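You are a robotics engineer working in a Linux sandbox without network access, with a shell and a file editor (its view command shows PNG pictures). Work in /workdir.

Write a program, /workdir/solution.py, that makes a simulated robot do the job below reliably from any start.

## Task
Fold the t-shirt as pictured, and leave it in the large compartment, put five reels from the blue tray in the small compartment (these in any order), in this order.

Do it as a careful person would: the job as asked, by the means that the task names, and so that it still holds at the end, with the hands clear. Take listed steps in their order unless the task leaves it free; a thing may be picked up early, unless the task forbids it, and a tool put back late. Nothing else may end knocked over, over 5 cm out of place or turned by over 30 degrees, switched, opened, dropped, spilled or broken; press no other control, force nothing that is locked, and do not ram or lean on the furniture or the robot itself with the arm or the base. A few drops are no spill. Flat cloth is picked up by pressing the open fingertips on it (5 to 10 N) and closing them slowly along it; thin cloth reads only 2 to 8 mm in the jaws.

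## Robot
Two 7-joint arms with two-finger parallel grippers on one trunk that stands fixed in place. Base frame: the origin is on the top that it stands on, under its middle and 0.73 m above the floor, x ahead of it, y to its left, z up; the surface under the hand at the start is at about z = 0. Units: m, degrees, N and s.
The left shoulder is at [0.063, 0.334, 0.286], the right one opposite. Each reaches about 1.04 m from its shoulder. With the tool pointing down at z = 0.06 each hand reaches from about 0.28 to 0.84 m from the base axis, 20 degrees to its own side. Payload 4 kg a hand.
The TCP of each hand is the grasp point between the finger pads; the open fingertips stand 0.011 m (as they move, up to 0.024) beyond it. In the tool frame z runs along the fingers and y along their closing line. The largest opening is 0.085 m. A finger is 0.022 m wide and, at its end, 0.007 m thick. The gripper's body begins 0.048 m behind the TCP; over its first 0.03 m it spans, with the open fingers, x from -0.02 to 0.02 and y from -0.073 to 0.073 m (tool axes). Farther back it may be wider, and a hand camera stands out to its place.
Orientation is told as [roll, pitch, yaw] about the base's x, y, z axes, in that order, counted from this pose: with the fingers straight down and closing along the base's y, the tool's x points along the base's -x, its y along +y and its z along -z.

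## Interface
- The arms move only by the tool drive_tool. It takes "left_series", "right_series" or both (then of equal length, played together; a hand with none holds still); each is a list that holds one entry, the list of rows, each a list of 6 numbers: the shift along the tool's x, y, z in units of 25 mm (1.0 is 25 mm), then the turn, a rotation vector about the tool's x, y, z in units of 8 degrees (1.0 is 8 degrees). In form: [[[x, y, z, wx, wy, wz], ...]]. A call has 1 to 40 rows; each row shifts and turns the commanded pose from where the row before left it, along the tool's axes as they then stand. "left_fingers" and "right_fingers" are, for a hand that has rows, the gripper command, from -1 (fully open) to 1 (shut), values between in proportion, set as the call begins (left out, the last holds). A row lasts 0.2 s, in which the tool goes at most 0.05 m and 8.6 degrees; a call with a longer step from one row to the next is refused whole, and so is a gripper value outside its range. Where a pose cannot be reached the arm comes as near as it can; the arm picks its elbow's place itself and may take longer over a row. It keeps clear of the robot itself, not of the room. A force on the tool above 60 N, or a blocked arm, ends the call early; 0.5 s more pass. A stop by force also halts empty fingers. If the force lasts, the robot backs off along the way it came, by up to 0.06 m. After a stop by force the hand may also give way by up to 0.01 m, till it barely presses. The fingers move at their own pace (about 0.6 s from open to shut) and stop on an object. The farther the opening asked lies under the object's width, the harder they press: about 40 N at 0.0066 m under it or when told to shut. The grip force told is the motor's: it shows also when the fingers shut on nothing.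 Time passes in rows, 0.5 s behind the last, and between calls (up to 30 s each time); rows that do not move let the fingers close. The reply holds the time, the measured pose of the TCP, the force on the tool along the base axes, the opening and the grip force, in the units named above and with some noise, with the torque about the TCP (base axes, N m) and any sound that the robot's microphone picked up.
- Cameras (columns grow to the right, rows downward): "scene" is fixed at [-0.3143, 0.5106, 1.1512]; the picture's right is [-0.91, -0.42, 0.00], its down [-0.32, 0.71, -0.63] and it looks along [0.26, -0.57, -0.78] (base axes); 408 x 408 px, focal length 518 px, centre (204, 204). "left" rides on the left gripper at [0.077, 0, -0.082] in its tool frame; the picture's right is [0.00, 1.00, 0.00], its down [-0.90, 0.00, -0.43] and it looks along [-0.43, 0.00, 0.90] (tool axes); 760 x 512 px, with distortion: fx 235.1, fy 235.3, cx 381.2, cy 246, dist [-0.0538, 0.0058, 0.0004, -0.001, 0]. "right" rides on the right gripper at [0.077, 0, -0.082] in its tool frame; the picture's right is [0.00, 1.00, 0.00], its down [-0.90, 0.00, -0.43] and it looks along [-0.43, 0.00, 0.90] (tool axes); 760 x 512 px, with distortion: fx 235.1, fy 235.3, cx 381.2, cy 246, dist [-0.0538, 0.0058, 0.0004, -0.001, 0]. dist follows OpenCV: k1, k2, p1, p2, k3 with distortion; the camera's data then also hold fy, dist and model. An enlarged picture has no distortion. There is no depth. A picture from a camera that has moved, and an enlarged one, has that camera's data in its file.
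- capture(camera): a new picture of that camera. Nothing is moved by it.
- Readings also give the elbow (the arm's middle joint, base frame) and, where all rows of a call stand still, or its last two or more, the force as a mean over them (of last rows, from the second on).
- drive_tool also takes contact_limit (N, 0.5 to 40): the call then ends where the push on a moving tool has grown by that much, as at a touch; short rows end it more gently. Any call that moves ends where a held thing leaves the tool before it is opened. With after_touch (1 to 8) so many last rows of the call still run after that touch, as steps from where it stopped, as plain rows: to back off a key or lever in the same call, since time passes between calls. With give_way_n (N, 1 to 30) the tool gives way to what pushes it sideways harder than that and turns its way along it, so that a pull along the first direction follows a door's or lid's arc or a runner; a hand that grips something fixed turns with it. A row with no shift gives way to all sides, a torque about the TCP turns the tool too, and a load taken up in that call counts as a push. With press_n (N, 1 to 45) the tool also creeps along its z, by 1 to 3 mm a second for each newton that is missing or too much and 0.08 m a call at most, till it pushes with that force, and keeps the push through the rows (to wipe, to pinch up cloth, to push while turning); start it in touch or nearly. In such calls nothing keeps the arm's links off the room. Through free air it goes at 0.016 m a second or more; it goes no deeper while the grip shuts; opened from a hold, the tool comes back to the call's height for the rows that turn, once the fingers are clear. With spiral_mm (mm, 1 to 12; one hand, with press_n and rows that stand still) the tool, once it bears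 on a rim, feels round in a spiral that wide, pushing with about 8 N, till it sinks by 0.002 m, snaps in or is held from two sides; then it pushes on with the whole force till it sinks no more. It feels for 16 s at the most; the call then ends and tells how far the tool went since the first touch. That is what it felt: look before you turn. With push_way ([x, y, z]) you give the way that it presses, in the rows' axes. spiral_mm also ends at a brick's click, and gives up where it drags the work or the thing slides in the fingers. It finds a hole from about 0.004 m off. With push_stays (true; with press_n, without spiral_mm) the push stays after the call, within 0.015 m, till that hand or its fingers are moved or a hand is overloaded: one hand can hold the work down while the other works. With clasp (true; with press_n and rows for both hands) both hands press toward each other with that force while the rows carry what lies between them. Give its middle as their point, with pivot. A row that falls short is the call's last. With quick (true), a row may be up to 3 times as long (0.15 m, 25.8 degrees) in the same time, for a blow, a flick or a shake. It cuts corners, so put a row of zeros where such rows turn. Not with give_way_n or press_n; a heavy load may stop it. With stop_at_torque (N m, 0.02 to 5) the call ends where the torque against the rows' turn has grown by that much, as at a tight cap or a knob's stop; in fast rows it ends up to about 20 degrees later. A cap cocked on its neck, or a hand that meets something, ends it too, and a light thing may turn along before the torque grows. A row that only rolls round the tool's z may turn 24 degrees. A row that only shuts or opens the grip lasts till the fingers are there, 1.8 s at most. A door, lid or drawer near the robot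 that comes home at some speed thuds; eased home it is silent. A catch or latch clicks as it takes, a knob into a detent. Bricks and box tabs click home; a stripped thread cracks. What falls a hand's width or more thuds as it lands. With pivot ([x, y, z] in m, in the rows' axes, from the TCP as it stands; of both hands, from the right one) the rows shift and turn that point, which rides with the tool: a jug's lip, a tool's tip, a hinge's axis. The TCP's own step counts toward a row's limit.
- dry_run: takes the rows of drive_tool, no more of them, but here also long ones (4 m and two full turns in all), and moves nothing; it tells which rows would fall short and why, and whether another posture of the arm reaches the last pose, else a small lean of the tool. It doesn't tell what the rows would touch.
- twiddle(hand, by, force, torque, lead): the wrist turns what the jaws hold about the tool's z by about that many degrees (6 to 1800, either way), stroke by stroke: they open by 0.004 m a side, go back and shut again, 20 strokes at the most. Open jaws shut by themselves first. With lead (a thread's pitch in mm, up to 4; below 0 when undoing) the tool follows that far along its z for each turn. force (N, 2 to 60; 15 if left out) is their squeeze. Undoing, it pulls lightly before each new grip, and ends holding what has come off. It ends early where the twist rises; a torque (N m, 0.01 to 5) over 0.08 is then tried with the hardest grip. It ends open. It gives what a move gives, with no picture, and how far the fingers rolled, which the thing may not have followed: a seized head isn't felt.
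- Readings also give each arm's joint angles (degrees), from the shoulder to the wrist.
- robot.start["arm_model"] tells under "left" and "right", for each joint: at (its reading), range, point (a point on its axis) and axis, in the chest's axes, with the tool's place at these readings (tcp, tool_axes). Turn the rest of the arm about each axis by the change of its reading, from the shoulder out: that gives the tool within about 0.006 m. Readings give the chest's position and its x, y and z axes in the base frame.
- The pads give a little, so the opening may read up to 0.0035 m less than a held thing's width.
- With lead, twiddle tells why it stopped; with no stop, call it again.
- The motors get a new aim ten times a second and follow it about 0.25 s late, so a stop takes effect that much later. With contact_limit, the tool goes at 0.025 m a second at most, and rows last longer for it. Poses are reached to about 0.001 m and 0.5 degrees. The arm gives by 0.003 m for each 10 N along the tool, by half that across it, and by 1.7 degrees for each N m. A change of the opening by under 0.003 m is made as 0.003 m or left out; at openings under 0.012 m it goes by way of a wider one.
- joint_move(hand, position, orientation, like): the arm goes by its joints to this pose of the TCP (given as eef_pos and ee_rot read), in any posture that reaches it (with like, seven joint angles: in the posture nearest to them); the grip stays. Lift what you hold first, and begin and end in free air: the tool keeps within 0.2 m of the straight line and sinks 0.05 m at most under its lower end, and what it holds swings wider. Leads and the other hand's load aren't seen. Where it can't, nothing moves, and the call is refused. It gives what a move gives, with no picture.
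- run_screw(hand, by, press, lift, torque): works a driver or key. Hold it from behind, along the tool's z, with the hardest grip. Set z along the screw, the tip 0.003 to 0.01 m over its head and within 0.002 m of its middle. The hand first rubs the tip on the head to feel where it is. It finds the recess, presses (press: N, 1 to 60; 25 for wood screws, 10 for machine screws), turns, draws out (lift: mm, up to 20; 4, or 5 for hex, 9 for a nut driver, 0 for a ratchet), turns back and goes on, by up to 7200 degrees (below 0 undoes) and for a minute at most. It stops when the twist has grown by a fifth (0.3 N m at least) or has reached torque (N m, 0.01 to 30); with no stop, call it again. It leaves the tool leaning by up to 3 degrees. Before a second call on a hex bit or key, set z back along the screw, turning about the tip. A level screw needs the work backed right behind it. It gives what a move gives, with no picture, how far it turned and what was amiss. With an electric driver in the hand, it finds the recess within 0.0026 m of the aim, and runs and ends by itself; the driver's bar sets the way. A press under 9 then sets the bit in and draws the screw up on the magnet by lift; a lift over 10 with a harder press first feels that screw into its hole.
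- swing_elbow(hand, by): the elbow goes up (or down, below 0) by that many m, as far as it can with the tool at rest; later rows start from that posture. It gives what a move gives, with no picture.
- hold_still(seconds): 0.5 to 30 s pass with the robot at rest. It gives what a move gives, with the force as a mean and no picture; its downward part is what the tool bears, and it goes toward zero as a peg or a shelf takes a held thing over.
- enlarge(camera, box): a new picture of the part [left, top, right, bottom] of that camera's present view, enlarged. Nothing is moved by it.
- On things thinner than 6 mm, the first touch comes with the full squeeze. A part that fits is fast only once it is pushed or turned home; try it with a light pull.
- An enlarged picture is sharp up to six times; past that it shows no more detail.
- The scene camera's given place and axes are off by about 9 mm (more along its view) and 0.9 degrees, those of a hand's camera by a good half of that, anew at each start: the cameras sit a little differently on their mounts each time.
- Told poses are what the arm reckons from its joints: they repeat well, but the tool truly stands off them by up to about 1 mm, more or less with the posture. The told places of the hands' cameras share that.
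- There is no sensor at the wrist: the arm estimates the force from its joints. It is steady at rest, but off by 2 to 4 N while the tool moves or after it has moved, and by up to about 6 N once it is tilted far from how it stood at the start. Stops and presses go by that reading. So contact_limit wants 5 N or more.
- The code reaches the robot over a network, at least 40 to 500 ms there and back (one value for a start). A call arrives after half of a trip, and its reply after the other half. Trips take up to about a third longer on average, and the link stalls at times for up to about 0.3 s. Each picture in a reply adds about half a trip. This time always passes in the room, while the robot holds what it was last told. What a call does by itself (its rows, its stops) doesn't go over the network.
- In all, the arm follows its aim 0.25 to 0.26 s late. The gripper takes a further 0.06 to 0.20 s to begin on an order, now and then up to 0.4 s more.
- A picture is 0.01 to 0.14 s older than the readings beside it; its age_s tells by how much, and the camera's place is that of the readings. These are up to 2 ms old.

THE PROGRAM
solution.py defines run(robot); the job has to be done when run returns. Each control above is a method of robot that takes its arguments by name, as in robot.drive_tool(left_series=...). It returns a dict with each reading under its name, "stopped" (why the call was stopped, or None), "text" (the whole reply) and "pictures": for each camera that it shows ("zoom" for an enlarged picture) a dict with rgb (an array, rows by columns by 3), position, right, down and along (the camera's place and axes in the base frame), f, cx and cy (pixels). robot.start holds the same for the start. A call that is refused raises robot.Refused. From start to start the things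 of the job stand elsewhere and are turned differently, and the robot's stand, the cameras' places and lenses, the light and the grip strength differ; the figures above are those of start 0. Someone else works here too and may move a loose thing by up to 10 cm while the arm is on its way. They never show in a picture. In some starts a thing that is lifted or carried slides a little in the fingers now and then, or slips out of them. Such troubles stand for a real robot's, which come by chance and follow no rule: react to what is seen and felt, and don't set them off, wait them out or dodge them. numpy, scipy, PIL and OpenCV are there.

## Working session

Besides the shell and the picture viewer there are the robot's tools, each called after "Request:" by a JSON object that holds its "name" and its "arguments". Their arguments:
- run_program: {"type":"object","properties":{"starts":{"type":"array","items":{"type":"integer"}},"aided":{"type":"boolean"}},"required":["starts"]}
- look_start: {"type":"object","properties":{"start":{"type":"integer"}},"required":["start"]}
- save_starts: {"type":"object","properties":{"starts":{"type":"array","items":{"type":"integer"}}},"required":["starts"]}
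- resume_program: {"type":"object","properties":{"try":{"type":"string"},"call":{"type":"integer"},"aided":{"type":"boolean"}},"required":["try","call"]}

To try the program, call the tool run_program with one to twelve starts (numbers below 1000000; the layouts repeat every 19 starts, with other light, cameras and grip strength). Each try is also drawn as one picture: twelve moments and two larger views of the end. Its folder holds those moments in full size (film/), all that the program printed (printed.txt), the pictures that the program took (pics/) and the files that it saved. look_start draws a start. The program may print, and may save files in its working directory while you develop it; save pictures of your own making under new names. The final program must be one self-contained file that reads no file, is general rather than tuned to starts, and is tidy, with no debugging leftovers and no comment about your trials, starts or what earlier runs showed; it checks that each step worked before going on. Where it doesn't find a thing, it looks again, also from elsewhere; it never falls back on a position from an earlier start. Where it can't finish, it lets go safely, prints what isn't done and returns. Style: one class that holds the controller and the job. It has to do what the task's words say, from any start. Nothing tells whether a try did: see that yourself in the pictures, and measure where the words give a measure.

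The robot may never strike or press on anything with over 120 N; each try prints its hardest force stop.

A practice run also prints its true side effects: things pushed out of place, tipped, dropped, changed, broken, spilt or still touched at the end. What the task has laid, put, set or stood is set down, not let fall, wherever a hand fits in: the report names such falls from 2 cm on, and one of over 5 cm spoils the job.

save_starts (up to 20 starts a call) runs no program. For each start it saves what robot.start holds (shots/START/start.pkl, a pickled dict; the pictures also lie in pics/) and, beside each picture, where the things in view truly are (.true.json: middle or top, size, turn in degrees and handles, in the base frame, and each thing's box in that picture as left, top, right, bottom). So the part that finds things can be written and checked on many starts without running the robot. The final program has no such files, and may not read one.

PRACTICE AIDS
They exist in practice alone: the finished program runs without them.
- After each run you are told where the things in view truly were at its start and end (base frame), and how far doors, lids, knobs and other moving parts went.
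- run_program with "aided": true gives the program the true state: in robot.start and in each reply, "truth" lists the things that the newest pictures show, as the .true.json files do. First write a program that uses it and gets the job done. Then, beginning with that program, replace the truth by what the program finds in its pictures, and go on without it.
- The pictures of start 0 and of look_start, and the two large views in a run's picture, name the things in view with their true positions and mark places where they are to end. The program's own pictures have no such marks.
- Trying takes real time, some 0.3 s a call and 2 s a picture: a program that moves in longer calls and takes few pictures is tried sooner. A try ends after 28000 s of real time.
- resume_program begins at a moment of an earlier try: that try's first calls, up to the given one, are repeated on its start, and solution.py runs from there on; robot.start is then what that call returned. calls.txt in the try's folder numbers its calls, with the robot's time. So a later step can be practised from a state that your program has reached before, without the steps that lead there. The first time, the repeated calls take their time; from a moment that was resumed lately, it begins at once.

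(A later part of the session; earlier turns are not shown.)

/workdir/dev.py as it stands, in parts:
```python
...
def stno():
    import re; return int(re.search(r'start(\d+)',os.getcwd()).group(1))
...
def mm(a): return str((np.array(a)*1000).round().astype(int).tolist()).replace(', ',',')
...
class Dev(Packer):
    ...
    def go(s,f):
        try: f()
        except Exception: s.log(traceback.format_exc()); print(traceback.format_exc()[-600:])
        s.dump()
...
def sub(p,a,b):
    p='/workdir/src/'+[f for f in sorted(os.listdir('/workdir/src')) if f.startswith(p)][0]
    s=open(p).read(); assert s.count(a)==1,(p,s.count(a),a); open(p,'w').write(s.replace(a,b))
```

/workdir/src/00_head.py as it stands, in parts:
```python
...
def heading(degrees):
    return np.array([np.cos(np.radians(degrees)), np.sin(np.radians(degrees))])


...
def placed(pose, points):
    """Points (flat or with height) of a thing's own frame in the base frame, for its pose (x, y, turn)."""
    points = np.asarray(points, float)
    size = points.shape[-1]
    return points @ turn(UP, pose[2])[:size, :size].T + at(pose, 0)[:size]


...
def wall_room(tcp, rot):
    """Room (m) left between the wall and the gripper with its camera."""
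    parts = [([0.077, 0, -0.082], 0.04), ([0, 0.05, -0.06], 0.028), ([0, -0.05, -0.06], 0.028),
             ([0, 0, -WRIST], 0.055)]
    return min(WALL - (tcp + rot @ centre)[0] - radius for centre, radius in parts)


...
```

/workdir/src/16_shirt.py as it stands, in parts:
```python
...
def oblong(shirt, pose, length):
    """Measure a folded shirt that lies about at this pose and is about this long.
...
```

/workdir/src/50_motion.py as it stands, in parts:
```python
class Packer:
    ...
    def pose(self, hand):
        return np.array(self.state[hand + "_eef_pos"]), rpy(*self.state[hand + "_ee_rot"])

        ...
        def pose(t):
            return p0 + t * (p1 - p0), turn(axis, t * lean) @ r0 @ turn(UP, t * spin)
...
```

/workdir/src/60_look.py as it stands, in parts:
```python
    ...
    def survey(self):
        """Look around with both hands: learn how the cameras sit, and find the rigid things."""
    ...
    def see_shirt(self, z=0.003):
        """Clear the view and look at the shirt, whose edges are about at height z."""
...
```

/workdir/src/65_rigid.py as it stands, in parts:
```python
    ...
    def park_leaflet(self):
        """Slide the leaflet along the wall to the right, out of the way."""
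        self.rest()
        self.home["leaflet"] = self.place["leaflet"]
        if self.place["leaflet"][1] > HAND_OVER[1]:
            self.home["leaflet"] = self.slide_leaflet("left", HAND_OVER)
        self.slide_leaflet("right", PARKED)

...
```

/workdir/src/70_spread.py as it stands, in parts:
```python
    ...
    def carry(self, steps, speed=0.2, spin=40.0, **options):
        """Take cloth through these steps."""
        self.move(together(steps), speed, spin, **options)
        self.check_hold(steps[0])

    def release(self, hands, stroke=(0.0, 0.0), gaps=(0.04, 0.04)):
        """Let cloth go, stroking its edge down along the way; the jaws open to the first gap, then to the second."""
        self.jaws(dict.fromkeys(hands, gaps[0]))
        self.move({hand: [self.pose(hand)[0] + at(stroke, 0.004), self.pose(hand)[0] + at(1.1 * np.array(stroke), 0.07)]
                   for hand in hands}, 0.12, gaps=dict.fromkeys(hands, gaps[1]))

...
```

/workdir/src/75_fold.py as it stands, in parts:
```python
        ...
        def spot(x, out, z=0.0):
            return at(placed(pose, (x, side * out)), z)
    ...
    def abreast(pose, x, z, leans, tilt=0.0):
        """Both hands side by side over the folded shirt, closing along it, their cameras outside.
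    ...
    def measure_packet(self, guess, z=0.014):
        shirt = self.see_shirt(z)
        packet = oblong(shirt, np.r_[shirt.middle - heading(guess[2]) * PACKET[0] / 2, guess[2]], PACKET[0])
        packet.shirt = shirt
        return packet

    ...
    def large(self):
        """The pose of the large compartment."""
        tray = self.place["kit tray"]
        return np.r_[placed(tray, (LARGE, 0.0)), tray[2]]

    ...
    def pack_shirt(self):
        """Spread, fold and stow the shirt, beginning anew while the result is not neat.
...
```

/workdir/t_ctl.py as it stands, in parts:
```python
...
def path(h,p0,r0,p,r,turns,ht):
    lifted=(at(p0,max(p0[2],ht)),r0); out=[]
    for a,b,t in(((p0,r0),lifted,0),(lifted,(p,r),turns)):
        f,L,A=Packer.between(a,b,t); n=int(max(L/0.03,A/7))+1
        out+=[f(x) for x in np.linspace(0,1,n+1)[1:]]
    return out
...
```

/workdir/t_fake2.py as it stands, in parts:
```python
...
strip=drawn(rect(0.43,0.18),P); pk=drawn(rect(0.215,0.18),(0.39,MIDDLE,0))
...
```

```bash
cd /workdir && python - <<'E'
from dev import sub
sub('16',"SHOULDERS = 0.17                    # the width to fold them to; they spread when the packet is turned over","NARROW = 0.168                      # the width to fold it to; it spreads when it is turned over")
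sub('75',"extra = float(np.clip(PACKET[1] / 2 - other_edge, -0.01, 0.01)) if side > 0 else 0.0","extra = float(np.clip(NARROW / 2 - other_edge, -0.012, 0.008)) if side > 0 else 0.0")
sub('75',"crease = (HEM_HALF + SHOULDERS / 2 if side < 0 else SHOULDERS) - edge","crease = (HEM_HALF + NARROW / 2 if side < 0 else NARROW) - edge")
sub('75',"spot(0.018, 0.044 + 2 * extra, 0.014)","spot(0.018, 0.042 + 2 * extra, 0.014)")
sub('75',"np.abs(folded - SHOULDERS / 2).max() > 0.021","np.abs(folded - NARROW / 2).max() > 0.021")
sub('75',"np.abs(strip.widths - (SHOULDERS + PACKET[1]) / 2).max() > 0.022","np.abs(strip.widths - NARROW).max() > 0.02")
sub('75','''        end = np.r_[placed(pose, (neck - 0.034, 0.0)), pose[2]]
        self.carry([self.abreast(end, x, z, leans, tilt) for x, z, leans, tilt in
                    ((-0.11, 0.163, (18, 12), 5), (-0.05, 0.11, (14, 2), 12), (0.0, 0.022, (11, -7), 18))], 0.18)
        self.release(HANDS, 0.028 * heading(pose[2]), (0.022, 0.045))
        return self.measure_packet(np.r_[placed(end, (0.03 - PACKET[0], 0.0)), pose[2]])
''','''        self.carry([self.abreast(np.r_[placed(pose, (neck - short, 0.0)), pose[2] - SKEW], 0.0, z, leans, tilt)
                    for short, z, leans, tilt in ((0.142, 0.163, (18, 12), 5), (0.082, 0.11, (14, 2), 12),
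                                                  (0.032, 0.022, (11, -7), 18))], 0.18)
        room = min(wall_room(*self.pose(hand)) for hand in HANDS)
        self.release(HANDS, np.clip(0.9 * room - 0.004, 0.0, 0.028) * heading(pose[2]), (0.022, 0.045))
        return self.measure_packet(pose)
''')
sub('16',"NARROW = 0.168 ","SKEW = 4.0                          # by so many degrees the side folds shear it; the hem fold evens that out\nNARROW = 0.168 ")
sub('75','''    def measure_packet(self, guess, z=0.014):
        shirt = self.see_shirt(z)
        packet = oblong(shirt, np.r_[shirt.middle - heading(guess[2]) * PACKET[0] / 2, guess[2]], PACKET[0])''','''    def measure_packet(self, degrees, z=0.014):
        """Measure the folded shirt, which points about this way."""
        shirt = self.see_shirt(z)
        packet = oblong(shirt, np.r_[shirt.middle - heading(degrees) * PACKET[0] / 2, degrees], PACKET[0])''')
sub('75',"return self.measure_packet(pose)","return self.measure_packet(pose[2])")
sub('75',"self.measure_packet(packet.pose).pose","self.measure_packet(packet.pose[2]).pose")
sub('75',"self.measure_packet(self.large(), 0.02)","self.measure_packet(self.large()[2], 0.02)")
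sub('75','''        self.carry([self.abreast(large, -0.12, 0.245, leans)], 0.15, rest=1)
        self.carry([self.abreast(large, x, z, leans, tilt) for x, z, tilt in
                    ((-0.12, 0.195, 0), (-0.062, 0.163, 0), (0.015, 0.094, -4), (0.068, 0.02, -7))], 0.15)
        self.release(HANDS, 0.026 * heading(large[2]), (0.025, 0.04))
''','''        self.carry([self.abreast(large, -0.12, 0.245, leans)], 0.15, rest=1)
        self.lay_packet(large, leans)
        self.release(HANDS, 0.026 * heading(large[2]), (0.025, 0.04))

    def lay_packet(self, large, leans):
        self.carry([self.abreast(large, x, z, leans, tilt) for x, z, tilt in
                    ((-0.12, 0.195, 0), (-0.062, 0.163, 0), (0.015, 0.094, -4), (0.068, 0.02, -7))], 0.15)
''')
E
grep -n SHOULDERS src/*.py; python t_fake2.py 2>&1 | tail -30
cat > exp23.py <<'E'
import sys; sys.path.insert(0,'/workdir')
import dev
from dev import *
dev.PATIENCE=520
P=[((-0.12, 0.195, 0), (-0.062, 0.163, 0), (0.015, 0.094, -4), (0.068, 0.02, -7)),
   ((-0.115,0.185,0),(-0.085,0.12,0),(-0.02,0.06,-4),(0.068,0.02,-7))]
class X(Dev):
    def st(s,large):
        t=[t for t in s.truth if 'shirt' in t['name']][0]
        return f"own{mm(own(large,np.array(t['own_corners'])[:,:2]))} neck{mm(own(large,t['neck'][:2]))} top {t['top_z']*1000:.0f}"
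    def lay_packet(s,large,leans):
        for k in range(2):
            if k: s.carry([s.abreast(large,x,z,leans) for x,z in((0.03,0.1),(-0.04,0.19),(-0.12,0.245))],0.2,rest=3)
            v=(stno()+k)%2
            h=s.st(large)
            s.carry([s.abreast(large,x,z,leans,t) for x,z,t in P[v]],0.15)
            print('LAY',k,('now','slack')[v],'hang',h,'laid',s.st(large))
def run(robot):
    s=X(robot)
    def job():
        s.survey(); s.park_leaflet(); print(s.pack_shirt())
    s.go(job)
E
cp exp23.py solution.py; rm -rf old/src_031; cp -r src old/src_031
```

```text
sleeves
  7s
  >> pinch @2 7s {left:([nan,nan,0.011],<( |     r=f(s,*a,**k) |   File "built", line 1111, in lay_by_sleeves
  >> pinch @2 7s {left:([nan,nan,0.011],<( |     r=f(s,*a,**k) |   File "built", line 1000, in pinch
  >> pinch @2 7s {left:([nan,nan,0.011],<( |   File "built", line 1000, in pinch |   File "built", line 756, in travel
  >> pinch @2 7s {left:([nan,nan,0.011],<( |   File "built", line 756, in travel |   File "built", line 632, in way_round
  >> pinch @2 7s {left:([nan,nan,0.011],<( |   File "built", line 632, in way_round | ValueError: cannot convert float NaN to integer
hem (0.26, -0.145, -3) 33s
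hem (0.46, -0.3, 48) 34s
hem (0.45, -0.01, -44) 34s
hem (0.44, -0.32, 62) 34s
hem (0.44, 0.02, -64)
  34s
  >> pinch @5 13s {left:([0.575,0.074,0.02 | #9 24s/0 r [370,-295,204] [0,0,-90] F[0,0,0] g3.0 q[-12,9,-21,117,4,53 |    !! ['NEAR 0.095']
sides 67s
[]
['its print is not on top']
fold hem
  132s
  >>> set_upright @26 44s right [0.450,-0. | #35 63s/1 r [224,-441,269] [0,-11,90] F[0,0,0] g3.0 q[0,-10,39,122,-1, |    !! ['SHORT left q7=-166']
  >>> set_upright @26 44s right [0.450,-0. | #37 64s/1 r [224,-441,269] [0,-11,90] F[0,0,0] g3.0 q[0,-10,39,122,-1, |    !! ['SHORT left q7=-166']
  >> lay_packet @37 64s [0.344,-0.370,0.00 | #38 67s/1 r [415,-441,44] [7,-11,89] F[0,0,0] g3.0 q[-1,42,32,110,-36, |    !! ['SHORT left q7=-166']
  >>> set_upright @52 85s right [0.450,-0. | #54 91s/1 l [375,-150,390] [0,5,0] F[0,0,0] g85.0 q[44,50,-60,23,43,11 |    !! ['SHORT left q6=118']
  > clear_middle @55 91s  | #57 98s/1 l [375,-150,390] [0,5,0] F[0,0,0] g85.0 q[44,51,-63,22,46,11 |    !! ['SHORT left q6=118']
[ 0.16215454 -0.149997   -0.00176615]
spread 10s
faceup
  35s
  >> lay_between @12 27s 0.456 | #13 33s/0 r [560,-378,40] [0,0,-90] F[0,0,0] g3.0 q[-29,52,-41,93,42,5 |    !! ['SHORT right q2=-17']
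```

Request:
{"name": "run_program", "arguments": {"starts": [79,80,81,82,83,84,85,86,87,88,89,90], "aided": true}}

```text
start 79: the program ran to its end; ended at 424 s after 179 calls; force stops 0; side effects: kit tray was pushed out of place; picture: runs/031_start79/film.png
truly, at the start (base frame, m): large compartment top [0.233, -0.529, 0.004], turned -82.0 degrees; pink t-shirt middle [0.186, -0.169, 0.032], its own corners (two of the hem, then the upper outer ends) [[0.265, -0.164, 0.001], [0.193, -0.174, 0.001], [0.137, -0.071, 0.001], [0.241, -0.246, 0.001]], the middle of its top edge [0.102, -0.147, 0.005], 20% lying open; reel middle [0.061, 0.152, 0.015], turned 136.0 degrees; small compartment top [0.058, -0.555, 0.004], turned -82.0 degrees; reel middle [0.11, 0.208, 0.015], turned 161.0 degrees; reel middle [0.177, 0.191, 0.015], turned -149.0 degrees; reel middle [0.195, 0.119, 0.015], turned -124.0 degrees; reel middle [0.128, 0.135, 0.015], turned -174.0 degrees; folding leaflet middle [0.525, -0.19, 0.133], turned -88.0 degrees; kit tray middle [0.194, -0.535, 0.011], turned -82.0 degrees; blue tray middle [0.136, 0.167, 0.005], turned -104.0 degrees
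truly, at the end (base frame, m): large compartment top [0.409, -0.155, 0.004], turned -90.0 degrees; pink t-shirt middle [0.419, -0.154, 0.019], its own corners (two of the hem, then the upper outer ends) [[0.331, -0.183, 0.009], [0.347, -0.1, 0.013], [0.381, -0.193, 0.02], [0.379, -0.107, 0.02]], the middle of its top edge [0.302, -0.164, 0.006], 27% lying open; reel middle [0.061, 0.152, 0.015], turned 136.0 degrees; small compartment top [0.233, -0.155, 0.004], turned -90.0 degrees; reel middle [0.11, 0.208, 0.015], turned 161.0 degrees; reel middle [0.177, 0.191, 0.015], turned -149.0 degrees; reel middle [0.195, 0.119, 0.015], turned -124.0 degrees; reel middle [0.128, 0.135, 0.015], turned -174.0 degrees; kit tray middle [0.37, -0.155, 0.011], turned -90.0 degrees
LAY 0 slack hang own[[-106,-35],[-93,35],[-118,-51],[-121,40]] neck[-130,-10] top 274 laid own[[-73,-34],[-49,46],[-15,-42],[-20,47]] neck[-94,-6] top 50
LAY 1 now hang own[[-120,-28],[-116,35],[-123,-42],[-138,45]] neck[-149,-10] top 274 laid own[[-76,-29],[-59,54],[-26,-39],[-27,47]] neck[-104,-10] top 51
['it is not true to size']

start 80: the program ran to its end; ended at 436 s after 179 calls; force stops 0; side effects: kit tray was pushed out of place; picture: runs/031_start80/film.png
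truly, at the start (base frame, m): large compartment top [0.245, -0.592, 0.004], turned -90.0 degrees; pink t-shirt middle [0.186, -0.169, 0.032], its own corners (two of the hem, then the upper outer ends) [[0.265, -0.164, 0.001], [0.193, -0.174, 0.001], [0.137, -0.071, 0.001], [0.241, -0.246, 0.001]], the middle of its top edge [0.102, -0.147, 0.005], 20% lying open; reel middle [0.232, 0.114, 0.015], turned -110.0 degrees; small compartment top [0.069, -0.592, 0.004], turned -90.0 degrees; reel middle [0.163, 0.114, 0.015], turned -160.0 degrees; reel middle [0.128, 0.18, 0.015], turned 175.0 degrees; reel middle [0.094, 0.114, 0.015], turned 150.0 degrees; reel middle [0.198, 0.18, 0.015], turned -135.0 degrees; folding leaflet middle [0.518, -0.234, 0.133], turned -98.0 degrees; kit tray middle [0.206, -0.592, 0.011], turned -90.0 degrees
truly, at the end (base frame, m): large compartment top [0.408, -0.155, 0.004], turned -90.0 degrees; pink t-shirt middle [0.408, -0.153, 0.019], its own corners (two of the hem, then the upper outer ends) [[0.33, -0.215, 0.006], [0.336, -0.115, 0.008], [0.371, -0.201, 0.021], [0.397, -0.127, 0.025]], the middle of its top edge [0.287, -0.156, 0.006], 27% lying open; reel middle [0.232, 0.114, 0.015], turned -110.0 degrees; small compartment top [0.232, -0.156, 0.004], turned -90.0 degrees; reel middle [0.163, 0.114, 0.015], turned -160.0 degrees; reel middle [0.128, 0.18, 0.015], turned 175.0 degrees; reel middle [0.094, 0.114, 0.015], turned 150.0 degrees; reel middle [0.198, 0.18, 0.015], turned -135.0 degrees; kit tray middle [0.369, -0.155, 0.011], turned -90.0 degrees
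LAY 0 now hang own[[-111,-67],[-108,29],[-109,-58],[-116,18]] neck[-133,-10] top 272 laid own[[-91,-67],[-86,36],[-29,-55],[3,20]] neck[-110,-4] top 48
LAY 1 slack hang own[[-131,-69],[-118,32],[-118,-52],[-122,21]] neck[-154,-10] top 271 laid own[[-77,-61],[-71,39],[-36,-47],[-9,26]] neck[-120,-2] top 47
[]

start 81: the program ran to its end; ended at 474 s after 189 calls; force stops 0; side effects: kit tray was pushed out of place; picture: runs/031_start81/film.png
truly, at the start (base frame, m): pink t-shirt middle [0.192, -0.151, 0.032], its own corners (two of the hem, then the upper outer ends) [[0.113, -0.155, 0.001], [0.185, -0.146, 0.001], [0.241, -0.249, 0.001], [0.137, -0.074, 0.001]], the middle of its top edge [0.276, -0.173, 0.005], 21% lying open; reel middle [0.092, 0.211, 0.015], turned 166.0 degrees; small compartment top [0.036, -0.553, 0.004], turned -85.0 degrees; reel middle [0.16, 0.2, 0.015], turned -144.0 degrees; reel middle [0.184, 0.13, 0.015], turned -119.0 degrees; reel middle [0.115, 0.14, 0.015], turned -169.0 degrees; reel middle [0.047, 0.151, 0.015], turned 141.0 degrees; folding leaflet middle [0.489, -0.298, 0.133], turned -85.0 degrees; kit tray middle [0.173, -0.541, 0.011], turned -85.0 degrees; blue tray middle [0.121, 0.173, 0.005], turned -99.0 degrees
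truly, at the end (base frame, m): large compartment top [0.407, -0.155, 0.004], turned -90.0 degrees; pink t-shirt middle [0.406, -0.152, 0.018], its own corners (two of the hem, then the upper outer ends) [[0.313, -0.186, 0.008], [0.321, -0.1, 0.007], [0.357, -0.198, 0.015], [0.377, -0.11, 0.03]], the middle of its top edge [0.291, -0.155, 0.006], 27% lying open; reel middle [0.092, 0.211, 0.015], turned 166.0 degrees; small compartment top [0.231, -0.155, 0.004], turned -90.0 degrees; reel middle [0.16, 0.2, 0.015], turned -144.0 degrees; reel middle [0.184, 0.13, 0.015], turned -119.0 degrees; reel middle [0.115, 0.14, 0.015], turned -169.0 degrees; reel middle [0.047, 0.151, 0.015], turned 141.0 degrees; kit tray middle [0.368, -0.155, 0.011], turned -90.0 degrees
truly, parts that move: door lever turns from 0 (shut) to 40 (open) degrees: -0 at the start, -0 to -0 on the way, -0 at the end
LAY 0 slack hang own[[-104,-31],[-108,36],[-120,-44],[-133,38]] neck[-130,-1] top 269 laid own[[-74,-27],[-76,47],[-46,-46],[-17,37]] neck[-102,4] top 50
LAY 1 now hang own[[-124,-31],[-127,51],[-123,-44],[-144,38]] neck[-156,-1] top 267 laid own[[-93,-32],[-86,54],[-50,-43],[-29,46]] neck[-116,-1] top 45
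[]

start 82: the program ran to its end; ended at 143 s after 65 calls; force stops 0; side effects: none; picture: runs/031_start82/film.png
truly, at the start (base frame, m): large compartment top [0.223, -0.587, 0.004], turned -96.0 degrees; pink t-shirt middle [0.192, -0.151, 0.032], its own corners (two of the hem, then the upper outer ends) [[0.113, -0.155, 0.001], [0.185, -0.146, 0.001], [0.241, -0.249, 0.001], [0.137, -0.074, 0.001]], the middle of its top edge [0.276, -0.173, 0.005], 21% lying open; reel middle [0.179, 0.182, 0.015], turned 145.0 degrees; small compartment top [0.048, -0.569, 0.004], turned -96.0 degrees; reel middle [0.176, 0.108, 0.015], turned 170.0 degrees; reel middle [0.239, 0.148, 0.015], turned -165.0 degrees; reel middle [0.116, 0.142, 0.015], turned 120.0 degrees; reel middle [0.236, 0.074, 0.015], turned -140.0 degrees; folding leaflet middle [0.518, -0.328, 0.133], turned -99.0 degrees; kit tray middle [0.184, -0.583, 0.011], turned -96.0 degrees
truly, at the end (base frame, m): large compartment top [0.223, -0.587, 0.004], turned -96.0 degrees; pink t-shirt middle [0.192, -0.151, 0.032], its own corners (two of the hem, then the upper outer ends) [[0.113, -0.155, 0.001], [0.185, -0.146, 0.001], [0.241, -0.249, 0.001], [0.137, -0.074, 0.001]], the middle of its top edge [0.276, -0.173, 0.005], 21% lying open; reel middle [0.179, 0.182, 0.015], turned 145.0 degrees; small compartment top [0.048, -0.569, 0.004], turned -96.0 degrees; reel middle [0.176, 0.108, 0.015], turned 170.0 degrees; reel middle [0.239, 0.148, 0.015], turned -165.0 degrees; reel middle [0.116, 0.142, 0.015], turned 120.0 degrees; reel middle [0.236, 0.074, 0.015], turned -140.0 degrees; kit tray middle [0.184, -0.583, 0.011], turned -96.0 degrees; blue tray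 middle [0.192, 0.136, 0.005], turned -120.0 degrees
Traceback (most recent call last):
  File "/workdir/dev.py", line 145, in go
    try: f()
         ~^^
  File "solution.py", line 21, in job
    s.survey(); s.park_leaflet(); print(s.pack_shirt())
                ~~~~~~~~~~~~~~^^
  File "/workdir/dev.py", line 153, in g
    r=f(s,*a,**k)
  File "built", line 947, in park_leaflet
  File "/workdir/dev.py", line 153, in g
    r=f(s,*a,**k)
  File "built", line 914, in slide_leaflet
  File "built", line 895, in approach
dev.Failed: the leaflet is not where it was seen

start 83: the program ran to its end; ended at 386 s after 179 calls; force stops 0; side effects: kit tray was pushed out of place; picture: runs/031_start83/film.png
truly, at the start (base frame, m): large compartment top [0.263, -0.609, 0.004], turned -91.0 degrees; pink t-shirt middle [0.186, -0.169, 0.032], its own corners (two of the hem, then the upper outer ends) [[0.265, -0.165, 0.001], [0.193, -0.174, 0.001], [0.137, -0.071, 0.001], [0.241, -0.246, 0.001]], the middle of its top edge [0.102, -0.147, 0.005], 20% lying open; reel middle [0.26, 0.098, 0.015], turned -135.0 degrees; small compartment top [0.087, -0.606, 0.004], turned -91.0 degrees; reel middle [0.134, 0.156, 0.015], turned 125.0 degrees; reel middle [0.197, 0.127, 0.015], turned 175.0 degrees; reel middle [0.192, 0.201, 0.015], turned 150.0 degrees; reel middle [0.255, 0.173, 0.015], turned -160.0 degrees; folding leaflet middle [0.487, -0.191, 0.133], turned -88.0 degrees; kit tray middle [0.224, -0.608, 0.011], turned -91.0 degrees
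truly, at the end (base frame, m): large compartment top [0.408, -0.155, 0.004], turned -90.0 degrees; pink t-shirt middle [0.406, -0.156, 0.017], its own corners (two of the hem, then the upper outer ends) [[0.31, -0.192, 0.008], [0.322, -0.106, 0.01], [0.367, -0.188, 0.022], [0.373, -0.119, 0.029]], the middle of its top edge [0.299, -0.174, 0.01], 27% lying open; reel middle [0.26, 0.098, 0.015], turned -135.0 degrees; small compartment top [0.232, -0.155, 0.004], turned -90.0 degrees; reel middle [0.134, 0.156, 0.015], turned 125.0 degrees; reel middle [0.197, 0.127, 0.015], turned 175.0 degrees; reel middle [0.192, 0.201, 0.015], turned 150.0 degrees; reel middle [0.255, 0.173, 0.015], turned -160.0 degrees; kit tray middle [0.369, -0.155, 0.011], turned -90.0 degrees
truly, parts that move: door lever turns from 0 (shut) to 40 (open) degrees: -0 at the start, -0 to -0 on the way, -0 at the end
LAY 0 slack hang own[[-111,-31],[-111,41],[-119,-45],[-132,37]] neck[-130,-12] top 268 laid own[[-90,-38],[-79,45],[-23,-39],[-22,34]] neck[-94,-13] top 49
LAY 1 now hang own[[-126,-36],[-127,40],[-124,-35],[-144,37]] neck[-150,-15] top 268 laid own[[-96,-38],[-85,49],[-39,-33],[-33,36]] neck[-107,-20] top 44
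['it is not true to size', 'something sticks out']

start 84: the program ran to its end; ended at 422 s after 179 calls; force stops 0; side effects: kit tray was pushed out of place; picture: runs/031_start84/film.png
truly, at the start (base frame, m): large compartment top [0.233, -0.557, 0.004], turned -93.0 degrees; pink t-shirt middle [0.186, -0.169, 0.032], its own corners (two of the hem, then the upper outer ends) [[0.265, -0.164, 0.001], [0.193, -0.174, 0.001], [0.137, -0.071, 0.001], [0.241, -0.246, 0.001]], the middle of its top edge [0.102, -0.147, 0.005], 20% lying open; reel middle [0.091, 0.098, 0.015], turned 149.0 degrees; small compartment top [0.057, -0.549, 0.004], turned -93.0 degrees; reel middle [0.23, 0.095, 0.015], turned -111.0 degrees; reel middle [0.127, 0.163, 0.015], turned 174.0 degrees; reel middle [0.196, 0.162, 0.015], turned -136.0 degrees; reel middle [0.16, 0.096, 0.015], turned -161.0 degrees; folding leaflet middle [0.451, -0.158, 0.133], turned -78.0 degrees; blue tray middle [0.161, 0.129, 0.005], turned -91.0 degrees; kit tray middle [0.194, -0.556, 0.011], turned -93.0 degrees
truly, at the end (base frame, m): large compartment top [0.413, -0.155, 0.004], turned -90.0 degrees; pink t-shirt middle [0.418, -0.161, 0.02], its own corners (two of the hem, then the upper outer ends) [[0.327, -0.202, 0.012], [0.334, -0.12, 0.006], [0.399, -0.199, 0.018], [0.375, -0.126, 0.026]], the middle of its top edge [0.307, -0.18, 0.006], 27% lying open; reel middle [0.091, 0.098, 0.015], turned 149.0 degrees; small compartment top [0.237, -0.154, 0.004], turned -90.0 degrees; reel middle [0.23, 0.095, 0.015], turned -111.0 degrees; reel middle [0.127, 0.163, 0.015], turned 174.0 degrees; reel middle [0.196, 0.162, 0.015], turned -136.0 degrees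; reel middle [0.16, 0.096, 0.015], turned -161.0 degrees; kit tray middle [0.374, -0.155, 0.011], turned -90.0 degrees
LAY 0 now hang own[[-105,-40],[-100,34],[-120,-39],[-121,45]] neck[-123,-15] top 270 laid own[[-92,-50],[-82,38],[-12,-42],[-29,42]] neck[-102,-15] top 47
LAY 1 slack hang own[[-132,-38],[-126,35],[-124,-39],[-136,37]] neck[-149,-18] top 269 laid own[[-84,-48],[-75,35],[-11,-46],[-34,28]] neck[-103,-25] top 46
[]

start 85: the program ran to its end; ended at 389 s after 179 calls; force stops 0; side effects: kit tray was pushed out of place; picture: runs/031_start85/film.png
truly, at the start (base frame, m): large compartment top [0.22, -0.566, 0.004], turned -77.0 degrees; pink t-shirt middle [0.186, -0.169, 0.032], its own corners (two of the hem, then the upper outer ends) [[0.265, -0.164, 0.001], [0.193, -0.174, 0.001], [0.137, -0.071, 0.001], [0.241, -0.246, 0.001]], the middle of its top edge [0.102, -0.147, 0.005], 20% lying open; reel middle [0.2, 0.21, 0.015], turned 167.0 degrees; reel middle [0.293, 0.13, 0.015], turned -118.0 degrees; reel middle [0.225, 0.14, 0.015], turned -168.0 degrees; reel middle [0.156, 0.15, 0.015], turned 142.0 degrees; reel middle [0.268, 0.2, 0.015], turned -143.0 degrees; folding leaflet middle [0.521, -0.196, 0.133], turned -97.0 degrees; kit tray middle [0.182, -0.575, 0.011], turned -77.0 degrees
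truly, at the end (base frame, m): large compartment top [0.407, -0.155, 0.004], turned -90.0 degrees; pink t-shirt middle [0.411, -0.159, 0.018], its own corners (two of the hem, then the upper outer ends) [[0.313, -0.203, 0.008], [0.32, -0.121, 0.009], [0.364, -0.205, 0.018], [0.389, -0.096, 0.021]], the middle of its top edge [0.3, -0.178, 0.006], 26% lying open; reel middle [0.2, 0.21, 0.015], turned 167.0 degrees; small compartment top [0.231, -0.155, 0.004], turned -90.0 degrees; reel middle [0.293, 0.13, 0.015], turned -118.0 degrees; reel middle [0.225, 0.14, 0.015], turned -168.0 degrees; reel middle [0.156, 0.15, 0.015], turned 142.0 degrees; reel middle [0.268, 0.2, 0.015], turned -143.0 degrees; kit tray middle [0.368, -0.155, 0.011], turned -90.0 degrees
LAY 0 slack hang own[[-104,-51],[-104,30],[-105,-55],[-119,52]] neck[-122,-24] top 271 laid own[[-79,-51],[-67,28],[-29,-60],[-15,52]] neck[-95,-24] top 50
LAY 1 now hang own[[-123,-51],[-120,31],[-122,-53],[-128,55]] neck[-144,-25] top 270 laid own[[-92,-50],[-86,33],[-41,-51],[-16,57]] neck[-105,-24] top 47
[]

start 86: the program ran to its end; ended at 404 s after 179 calls; force stops 0; side effects: kit tray was pushed out of place; picture: runs/031_start86/film.png
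truly, at the start (base frame, m): large compartment top [0.197, -0.597, 0.004], turned -92.0 degrees; pink t-shirt middle [0.186, -0.169, 0.032], its own corners (two of the hem, then the upper outer ends) [[0.265, -0.164, 0.001], [0.193, -0.174, 0.001], [0.137, -0.071, 0.001], [0.241, -0.246, 0.001]], the middle of its top edge [0.102, -0.147, 0.005], 20% lying open; reel middle [0.287, 0.09, 0.015], turned -140.0 degrees; small compartment top [0.021, -0.592, 0.004], turned -92.0 degrees; reel middle [0.166, 0.159, 0.015], turned 120.0 degrees; reel middle [0.289, 0.164, 0.015], turned -165.0 degrees; reel middle [0.227, 0.124, 0.015], turned 170.0 degrees; reel middle [0.229, 0.199, 0.015], turned 145.0 degrees; folding leaflet middle [0.506, -0.204, 0.133], turned -85.0 degrees
truly, at the end (base frame, m): large compartment top [0.409, -0.154, 0.004], turned -90.0 degrees; pink t-shirt middle [0.416, -0.154, 0.019], its own corners (two of the hem, then the upper outer ends) [[0.319, -0.188, 0.015], [0.341, -0.119, 0.011], [0.398, -0.182, 0.02], [0.37, -0.113, 0.018]], the middle of its top edge [0.295, -0.16, 0.006], 27% lying open; reel middle [0.287, 0.09, 0.015], turned -140.0 degrees; small compartment top [0.233, -0.154, 0.004], turned -90.0 degrees; reel middle [0.166, 0.159, 0.015], turned 120.0 degrees; reel middle [0.289, 0.164, 0.015], turned -165.0 degrees; reel middle [0.227, 0.124, 0.015], turned 170.0 degrees; reel middle [0.229, 0.199, 0.015], turned 145.0 degrees; kit tray middle [0.37, -0.154, 0.011], turned -90.0 degrees
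truly, parts that move: door lever turns from 0 (shut) to 40 (open) degrees: -0 at the start, -0 to -0 on the way, -0 at the end
LAY 0 now hang own[[-95,-23],[-100,43],[-123,-29],[-114,30]] neck[-114,1] top 269 laid own[[-87,-29],[-60,47],[0,-30],[-30,31]] neck[-90,-2] top 50
LAY 1 slack hang own[[-124,-23],[-107,32],[-128,-27],[-123,36]] neck[-149,2] top 270 laid own[[-88,-36],[-66,33],[-9,-30],[-37,39]] neck[-111,-8] top 49
[]

start 87: the program ran to its end; ended at 374 s after 178 calls; force stops 0; side effects: kit tray was pushed out of place; picture: runs/031_start87/film.png
truly, at the start (base frame, m): large compartment top [0.249, -0.59, 0.004], turned -80.0 degrees; pink t-shirt middle [0.186, -0.169, 0.032], its own corners (two of the hem, then the upper outer ends) [[0.265, -0.164, 0.001], [0.193, -0.174, 0.001], [0.137, -0.071, 0.001], [0.241, -0.246, 0.001]], the middle of its top edge [0.102, -0.147, 0.005], 20% lying open; reel middle [0.188, 0.127, 0.015], turned -117.0 degrees; small compartment top [0.076, -0.619, 0.004], turned -80.0 degrees; reel middle [0.051, 0.144, 0.015], turned 143.0 degrees; reel middle [0.094, 0.205, 0.015], turned 168.0 degrees; reel middle [0.12, 0.135, 0.015], turned -167.0 degrees; reel middle [0.162, 0.196, 0.015], turned -142.0 degrees; folding leaflet middle [0.488, -0.152, 0.133], turned -83.0 degrees; kit tray middle [0.211, -0.596, 0.011], turned -80.0 degrees
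truly, at the end (base frame, m): large compartment top [0.408, -0.153, 0.004], turned -90.0 degrees; pink t-shirt middle [0.411, -0.158, 0.017], its own corners (two of the hem, then the upper outer ends) [[0.314, -0.191, 0.008], [0.315, -0.117, 0.008], [0.388, -0.21, 0.013], [0.368, -0.1, 0.022]], the middle of its top edge [0.296, -0.174, 0.006], 26% lying open; reel middle [0.188, 0.127, 0.015], turned -117.0 degrees; small compartment top [0.232, -0.153, 0.004], turned -90.0 degrees; reel middle [0.051, 0.144, 0.015], turned 143.0 degrees; reel middle [0.094, 0.205, 0.015], turned 168.0 degrees; reel middle [0.12, 0.135, 0.015], turned -167.0 degrees; reel middle [0.162, 0.196, 0.015], turned -142.0 degrees; kit tray middle [0.369, -0.153, 0.011], turned -90.0 degrees
truly, parts that move: door lever turns from 0 (shut) to 40 (open) degrees: -0 at the start, -0 to -0 on the way, -0 at the end
LAY 0 slack hang own[[-110,-38],[-108,29],[-108,-61],[-122,52]] neck[-132,-13] top 271 laid own[[-85,-42],[-84,36],[-13,-59],[-26,54]] neck[-92,-14] top 54
LAY 1 now hang own[[-129,-34],[-129,35],[-118,-57],[-137,55]] neck[-155,-15] top 270 laid own[[-92,-38],[-92,37],[-18,-57],[-38,54]] neck[-110,-20] top 46
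[]

start 88: the program ran to its end; ended at 366 s after 179 calls; force stops 0; side effects: kit tray was pushed out of place; picture: runs/031_start88/film.png
truly, at the start (base frame, m): large compartment top [0.224, -0.607, 0.004], turned -97.0 degrees; pink t-shirt middle [0.186, -0.169, 0.032], its own corners (two of the hem, then the upper outer ends) [[0.265, -0.164, 0.001], [0.193, -0.174, 0.001], [0.137, -0.071, 0.001], [0.241, -0.246, 0.001]], the middle of its top edge [0.102, -0.147, 0.005], 20% lying open; reel middle [0.283, 0.111, 0.015], turned -122.0 degrees; small compartment top [0.05, -0.585, 0.004], turned -97.0 degrees; reel middle [0.195, 0.197, 0.015], turned 163.0 degrees; reel middle [0.263, 0.183, 0.015], turned -147.0 degrees; reel middle [0.215, 0.126, 0.015], turned -172.0 degrees; reel middle [0.147, 0.14, 0.015], turned 138.0 degrees; folding leaflet middle [0.502, -0.223, 0.133], turned -85.0 degrees; blue tray middle [0.222, 0.158, 0.005], turned -102.0 degrees; kit tray middle [0.186, -0.602, 0.011], turned -97.0 degrees
truly, at the end (base frame, m): large compartment top [0.407, -0.154, 0.004], turned -90.0 degrees; pink t-shirt middle [0.41, -0.157, 0.019], its own corners (two of the hem, then the upper outer ends) [[0.32, -0.182, 0.011], [0.318, -0.123, 0.007], [0.383, -0.205, 0.019], [0.37, -0.132, 0.022]], the middle of its top edge [0.3, -0.17, 0.006], 24% lying open; reel middle [0.283, 0.111, 0.015], turned -122.0 degrees; small compartment top [0.231, -0.155, 0.004], turned -90.0 degrees; reel middle [0.195, 0.197, 0.015], turned 163.0 degrees; reel middle [0.263, 0.183, 0.015], turned -147.0 degrees; reel middle [0.215, 0.126, 0.015], turned -172.0 degrees; reel middle [0.147, 0.14, 0.015], turned 138.0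 degrees; kit tray middle [0.368, -0.155, 0.011], turned -90.0 degrees
LAY 0 now hang own[[-100,-29],[-107,20],[-114,-58],[-119,7]] neck[-134,-21] top 269 laid own[[-87,-32],[-95,30],[-5,-62],[-35,7]] neck[-101,-20] top 45
LAY 1 slack hang own[[-122,-25],[-130,28],[-126,-54],[-133,17]] neck[-157,-18] top 269 laid own[[-86,-28],[-88,31],[-24,-51],[-35,22]] neck[-106,-16] top 45
[]

start 89: the program ran to its end; ended at 411 s after 179 calls; force stops 0; side effects: kit tray was pushed out of place; picture: runs/031_start89/film.png
truly, at the start (base frame, m): large compartment top [0.255, -0.601, 0.004], turned -100.0 degrees; pink t-shirt middle [0.186, -0.169, 0.032], its own corners (two of the hem, then the upper outer ends) [[0.265, -0.164, 0.001], [0.193, -0.174, 0.001], [0.137, -0.071, 0.001], [0.241, -0.246, 0.001]], the middle of its top edge [0.102, -0.147, 0.005], 20% lying open; reel middle [0.184, 0.201, 0.015], turned -141.0 degrees; reel middle [0.211, 0.132, 0.015], turned -116.0 degrees; reel middle [0.073, 0.146, 0.015], turned 144.0 degrees; reel middle [0.142, 0.139, 0.015], turned -166.0 degrees; reel middle [0.115, 0.208, 0.015], turned 169.0 degrees; folding leaflet middle [0.507, -0.192, 0.133], turned -98.0 degrees
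truly, at the end (base frame, m): large compartment top [0.408, -0.154, 0.004], turned -90.0 degrees; pink t-shirt middle [0.405, -0.156, 0.019], its own corners (two of the hem, then the upper outer ends) [[0.313, -0.221, 0.009], [0.332, -0.119, 0.009], [0.372, -0.174, 0.013], [0.352, -0.143, 0.018]], the middle of its top edge [0.285, -0.168, 0.006], 28% lying open; reel middle [0.184, 0.201, 0.015], turned -141.0 degrees; small compartment top [0.232, -0.154, 0.004], turned -90.0 degrees; reel middle [0.211, 0.132, 0.015], turned -116.0 degrees; reel middle [0.073, 0.146, 0.015], turned 144.0 degrees; reel middle [0.142, 0.139, 0.015], turned -166.0 degrees; reel middle [0.115, 0.208, 0.015], turned 169.0 degrees; kit tray middle [0.369, -0.154, 0.011], turned -90.0 degrees
truly, parts that move: door lever turns from 0 (shut) to 40 (open) degrees: -0 at the start, -0 to -0 on the way, -0 at the end
LAY 0 slack hang own[[-106,-53],[-110,38],[-111,-24],[-115,14]] neck[-131,-10] top 269 laid own[[-81,-60],[-74,42],[-35,-20],[-47,12]] neck[-105,-7] top 53
LAY 1 now hang own[[-121,-60],[-114,38],[-108,-19],[-121,16]] neck[-145,-11] top 269 laid own[[-94,-67],[-75,35],[-35,-20],[-55,11]] neck[-122,-14] top 46
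['it is not true to size']

start 90: the program ran to its end; ended at 379 s after 178 calls; force stops 0; side effects: kit tray was pushed out of place; picture: runs/031_start90/film.png
truly, at the start (base frame, m): large compartment top [0.227, -0.608, 0.004], turned -94.0 degrees; pink t-shirt middle [0.192, -0.151, 0.032], its own corners (two of the hem, then the upper outer ends) [[0.113, -0.155, 0.001], [0.185, -0.146, 0.001], [0.241, -0.249, 0.001], [0.137, -0.074, 0.001]], the middle of its top edge [0.276, -0.173, 0.005], 21% lying open; reel middle [0.205, 0.114, 0.015], turned -108.0 degrees; small compartment top [0.052, -0.597, 0.004], turned -94.0 degrees; reel middle [0.099, 0.177, 0.015], turned 177.0 degrees; reel middle [0.168, 0.179, 0.015], turned -133.0 degrees; reel middle [0.136, 0.112, 0.015], turned -158.0 degrees; reel middle [0.066, 0.109, 0.015], turned 152.0 degrees; folding leaflet middle [0.469, -0.243, 0.133], turned -88.0 degrees; kit tray middle [0.188, -0.606, 0.011], turned -94.0 degrees
truly, at the end (base frame, m): large compartment top [0.408, -0.154, 0.004], turned -90.0 degrees; pink t-shirt middle [0.417, -0.158, 0.018], its own corners (two of the hem, then the upper outer ends) [[0.331, -0.197, 0.018], [0.334, -0.13, 0.009], [0.384, -0.185, 0.018], [0.381, -0.193, 0.021]], the middle of its top edge [0.3, -0.168, 0.006], 27% lying open; reel middle [0.205, 0.114, 0.015], turned -108.0 degrees; small compartment top [0.232, -0.154, 0.004], turned -90.0 degrees; reel middle [0.099, 0.177, 0.015], turned 177.0 degrees; reel middle [0.168, 0.179, 0.015], turned -133.0 degrees; reel middle [0.136, 0.112, 0.015], turned -158.0 degrees; reel middle [0.066, 0.109, 0.015], turned 152.0 degrees; kit tray middle [0.369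, -0.154, 0.011], turned -90.0 degrees
LAY 0 now hang own[[-105,-38],[-109,28],[-115,-36],[-115,-49]] neck[-132,-11] top 274 laid own[[-79,-43],[-72,27],[-7,-35],[-17,-48]] neck[-106,-16] top 50
LAY 1 slack hang own[[-122,-40],[-123,26],[-117,-34],[-119,-43]] neck[-151,-12] top 273 laid own[[-77,-44],[-74,23],[-24,-32],[-27,-40]] neck[-106,-16] top 50
[]
```

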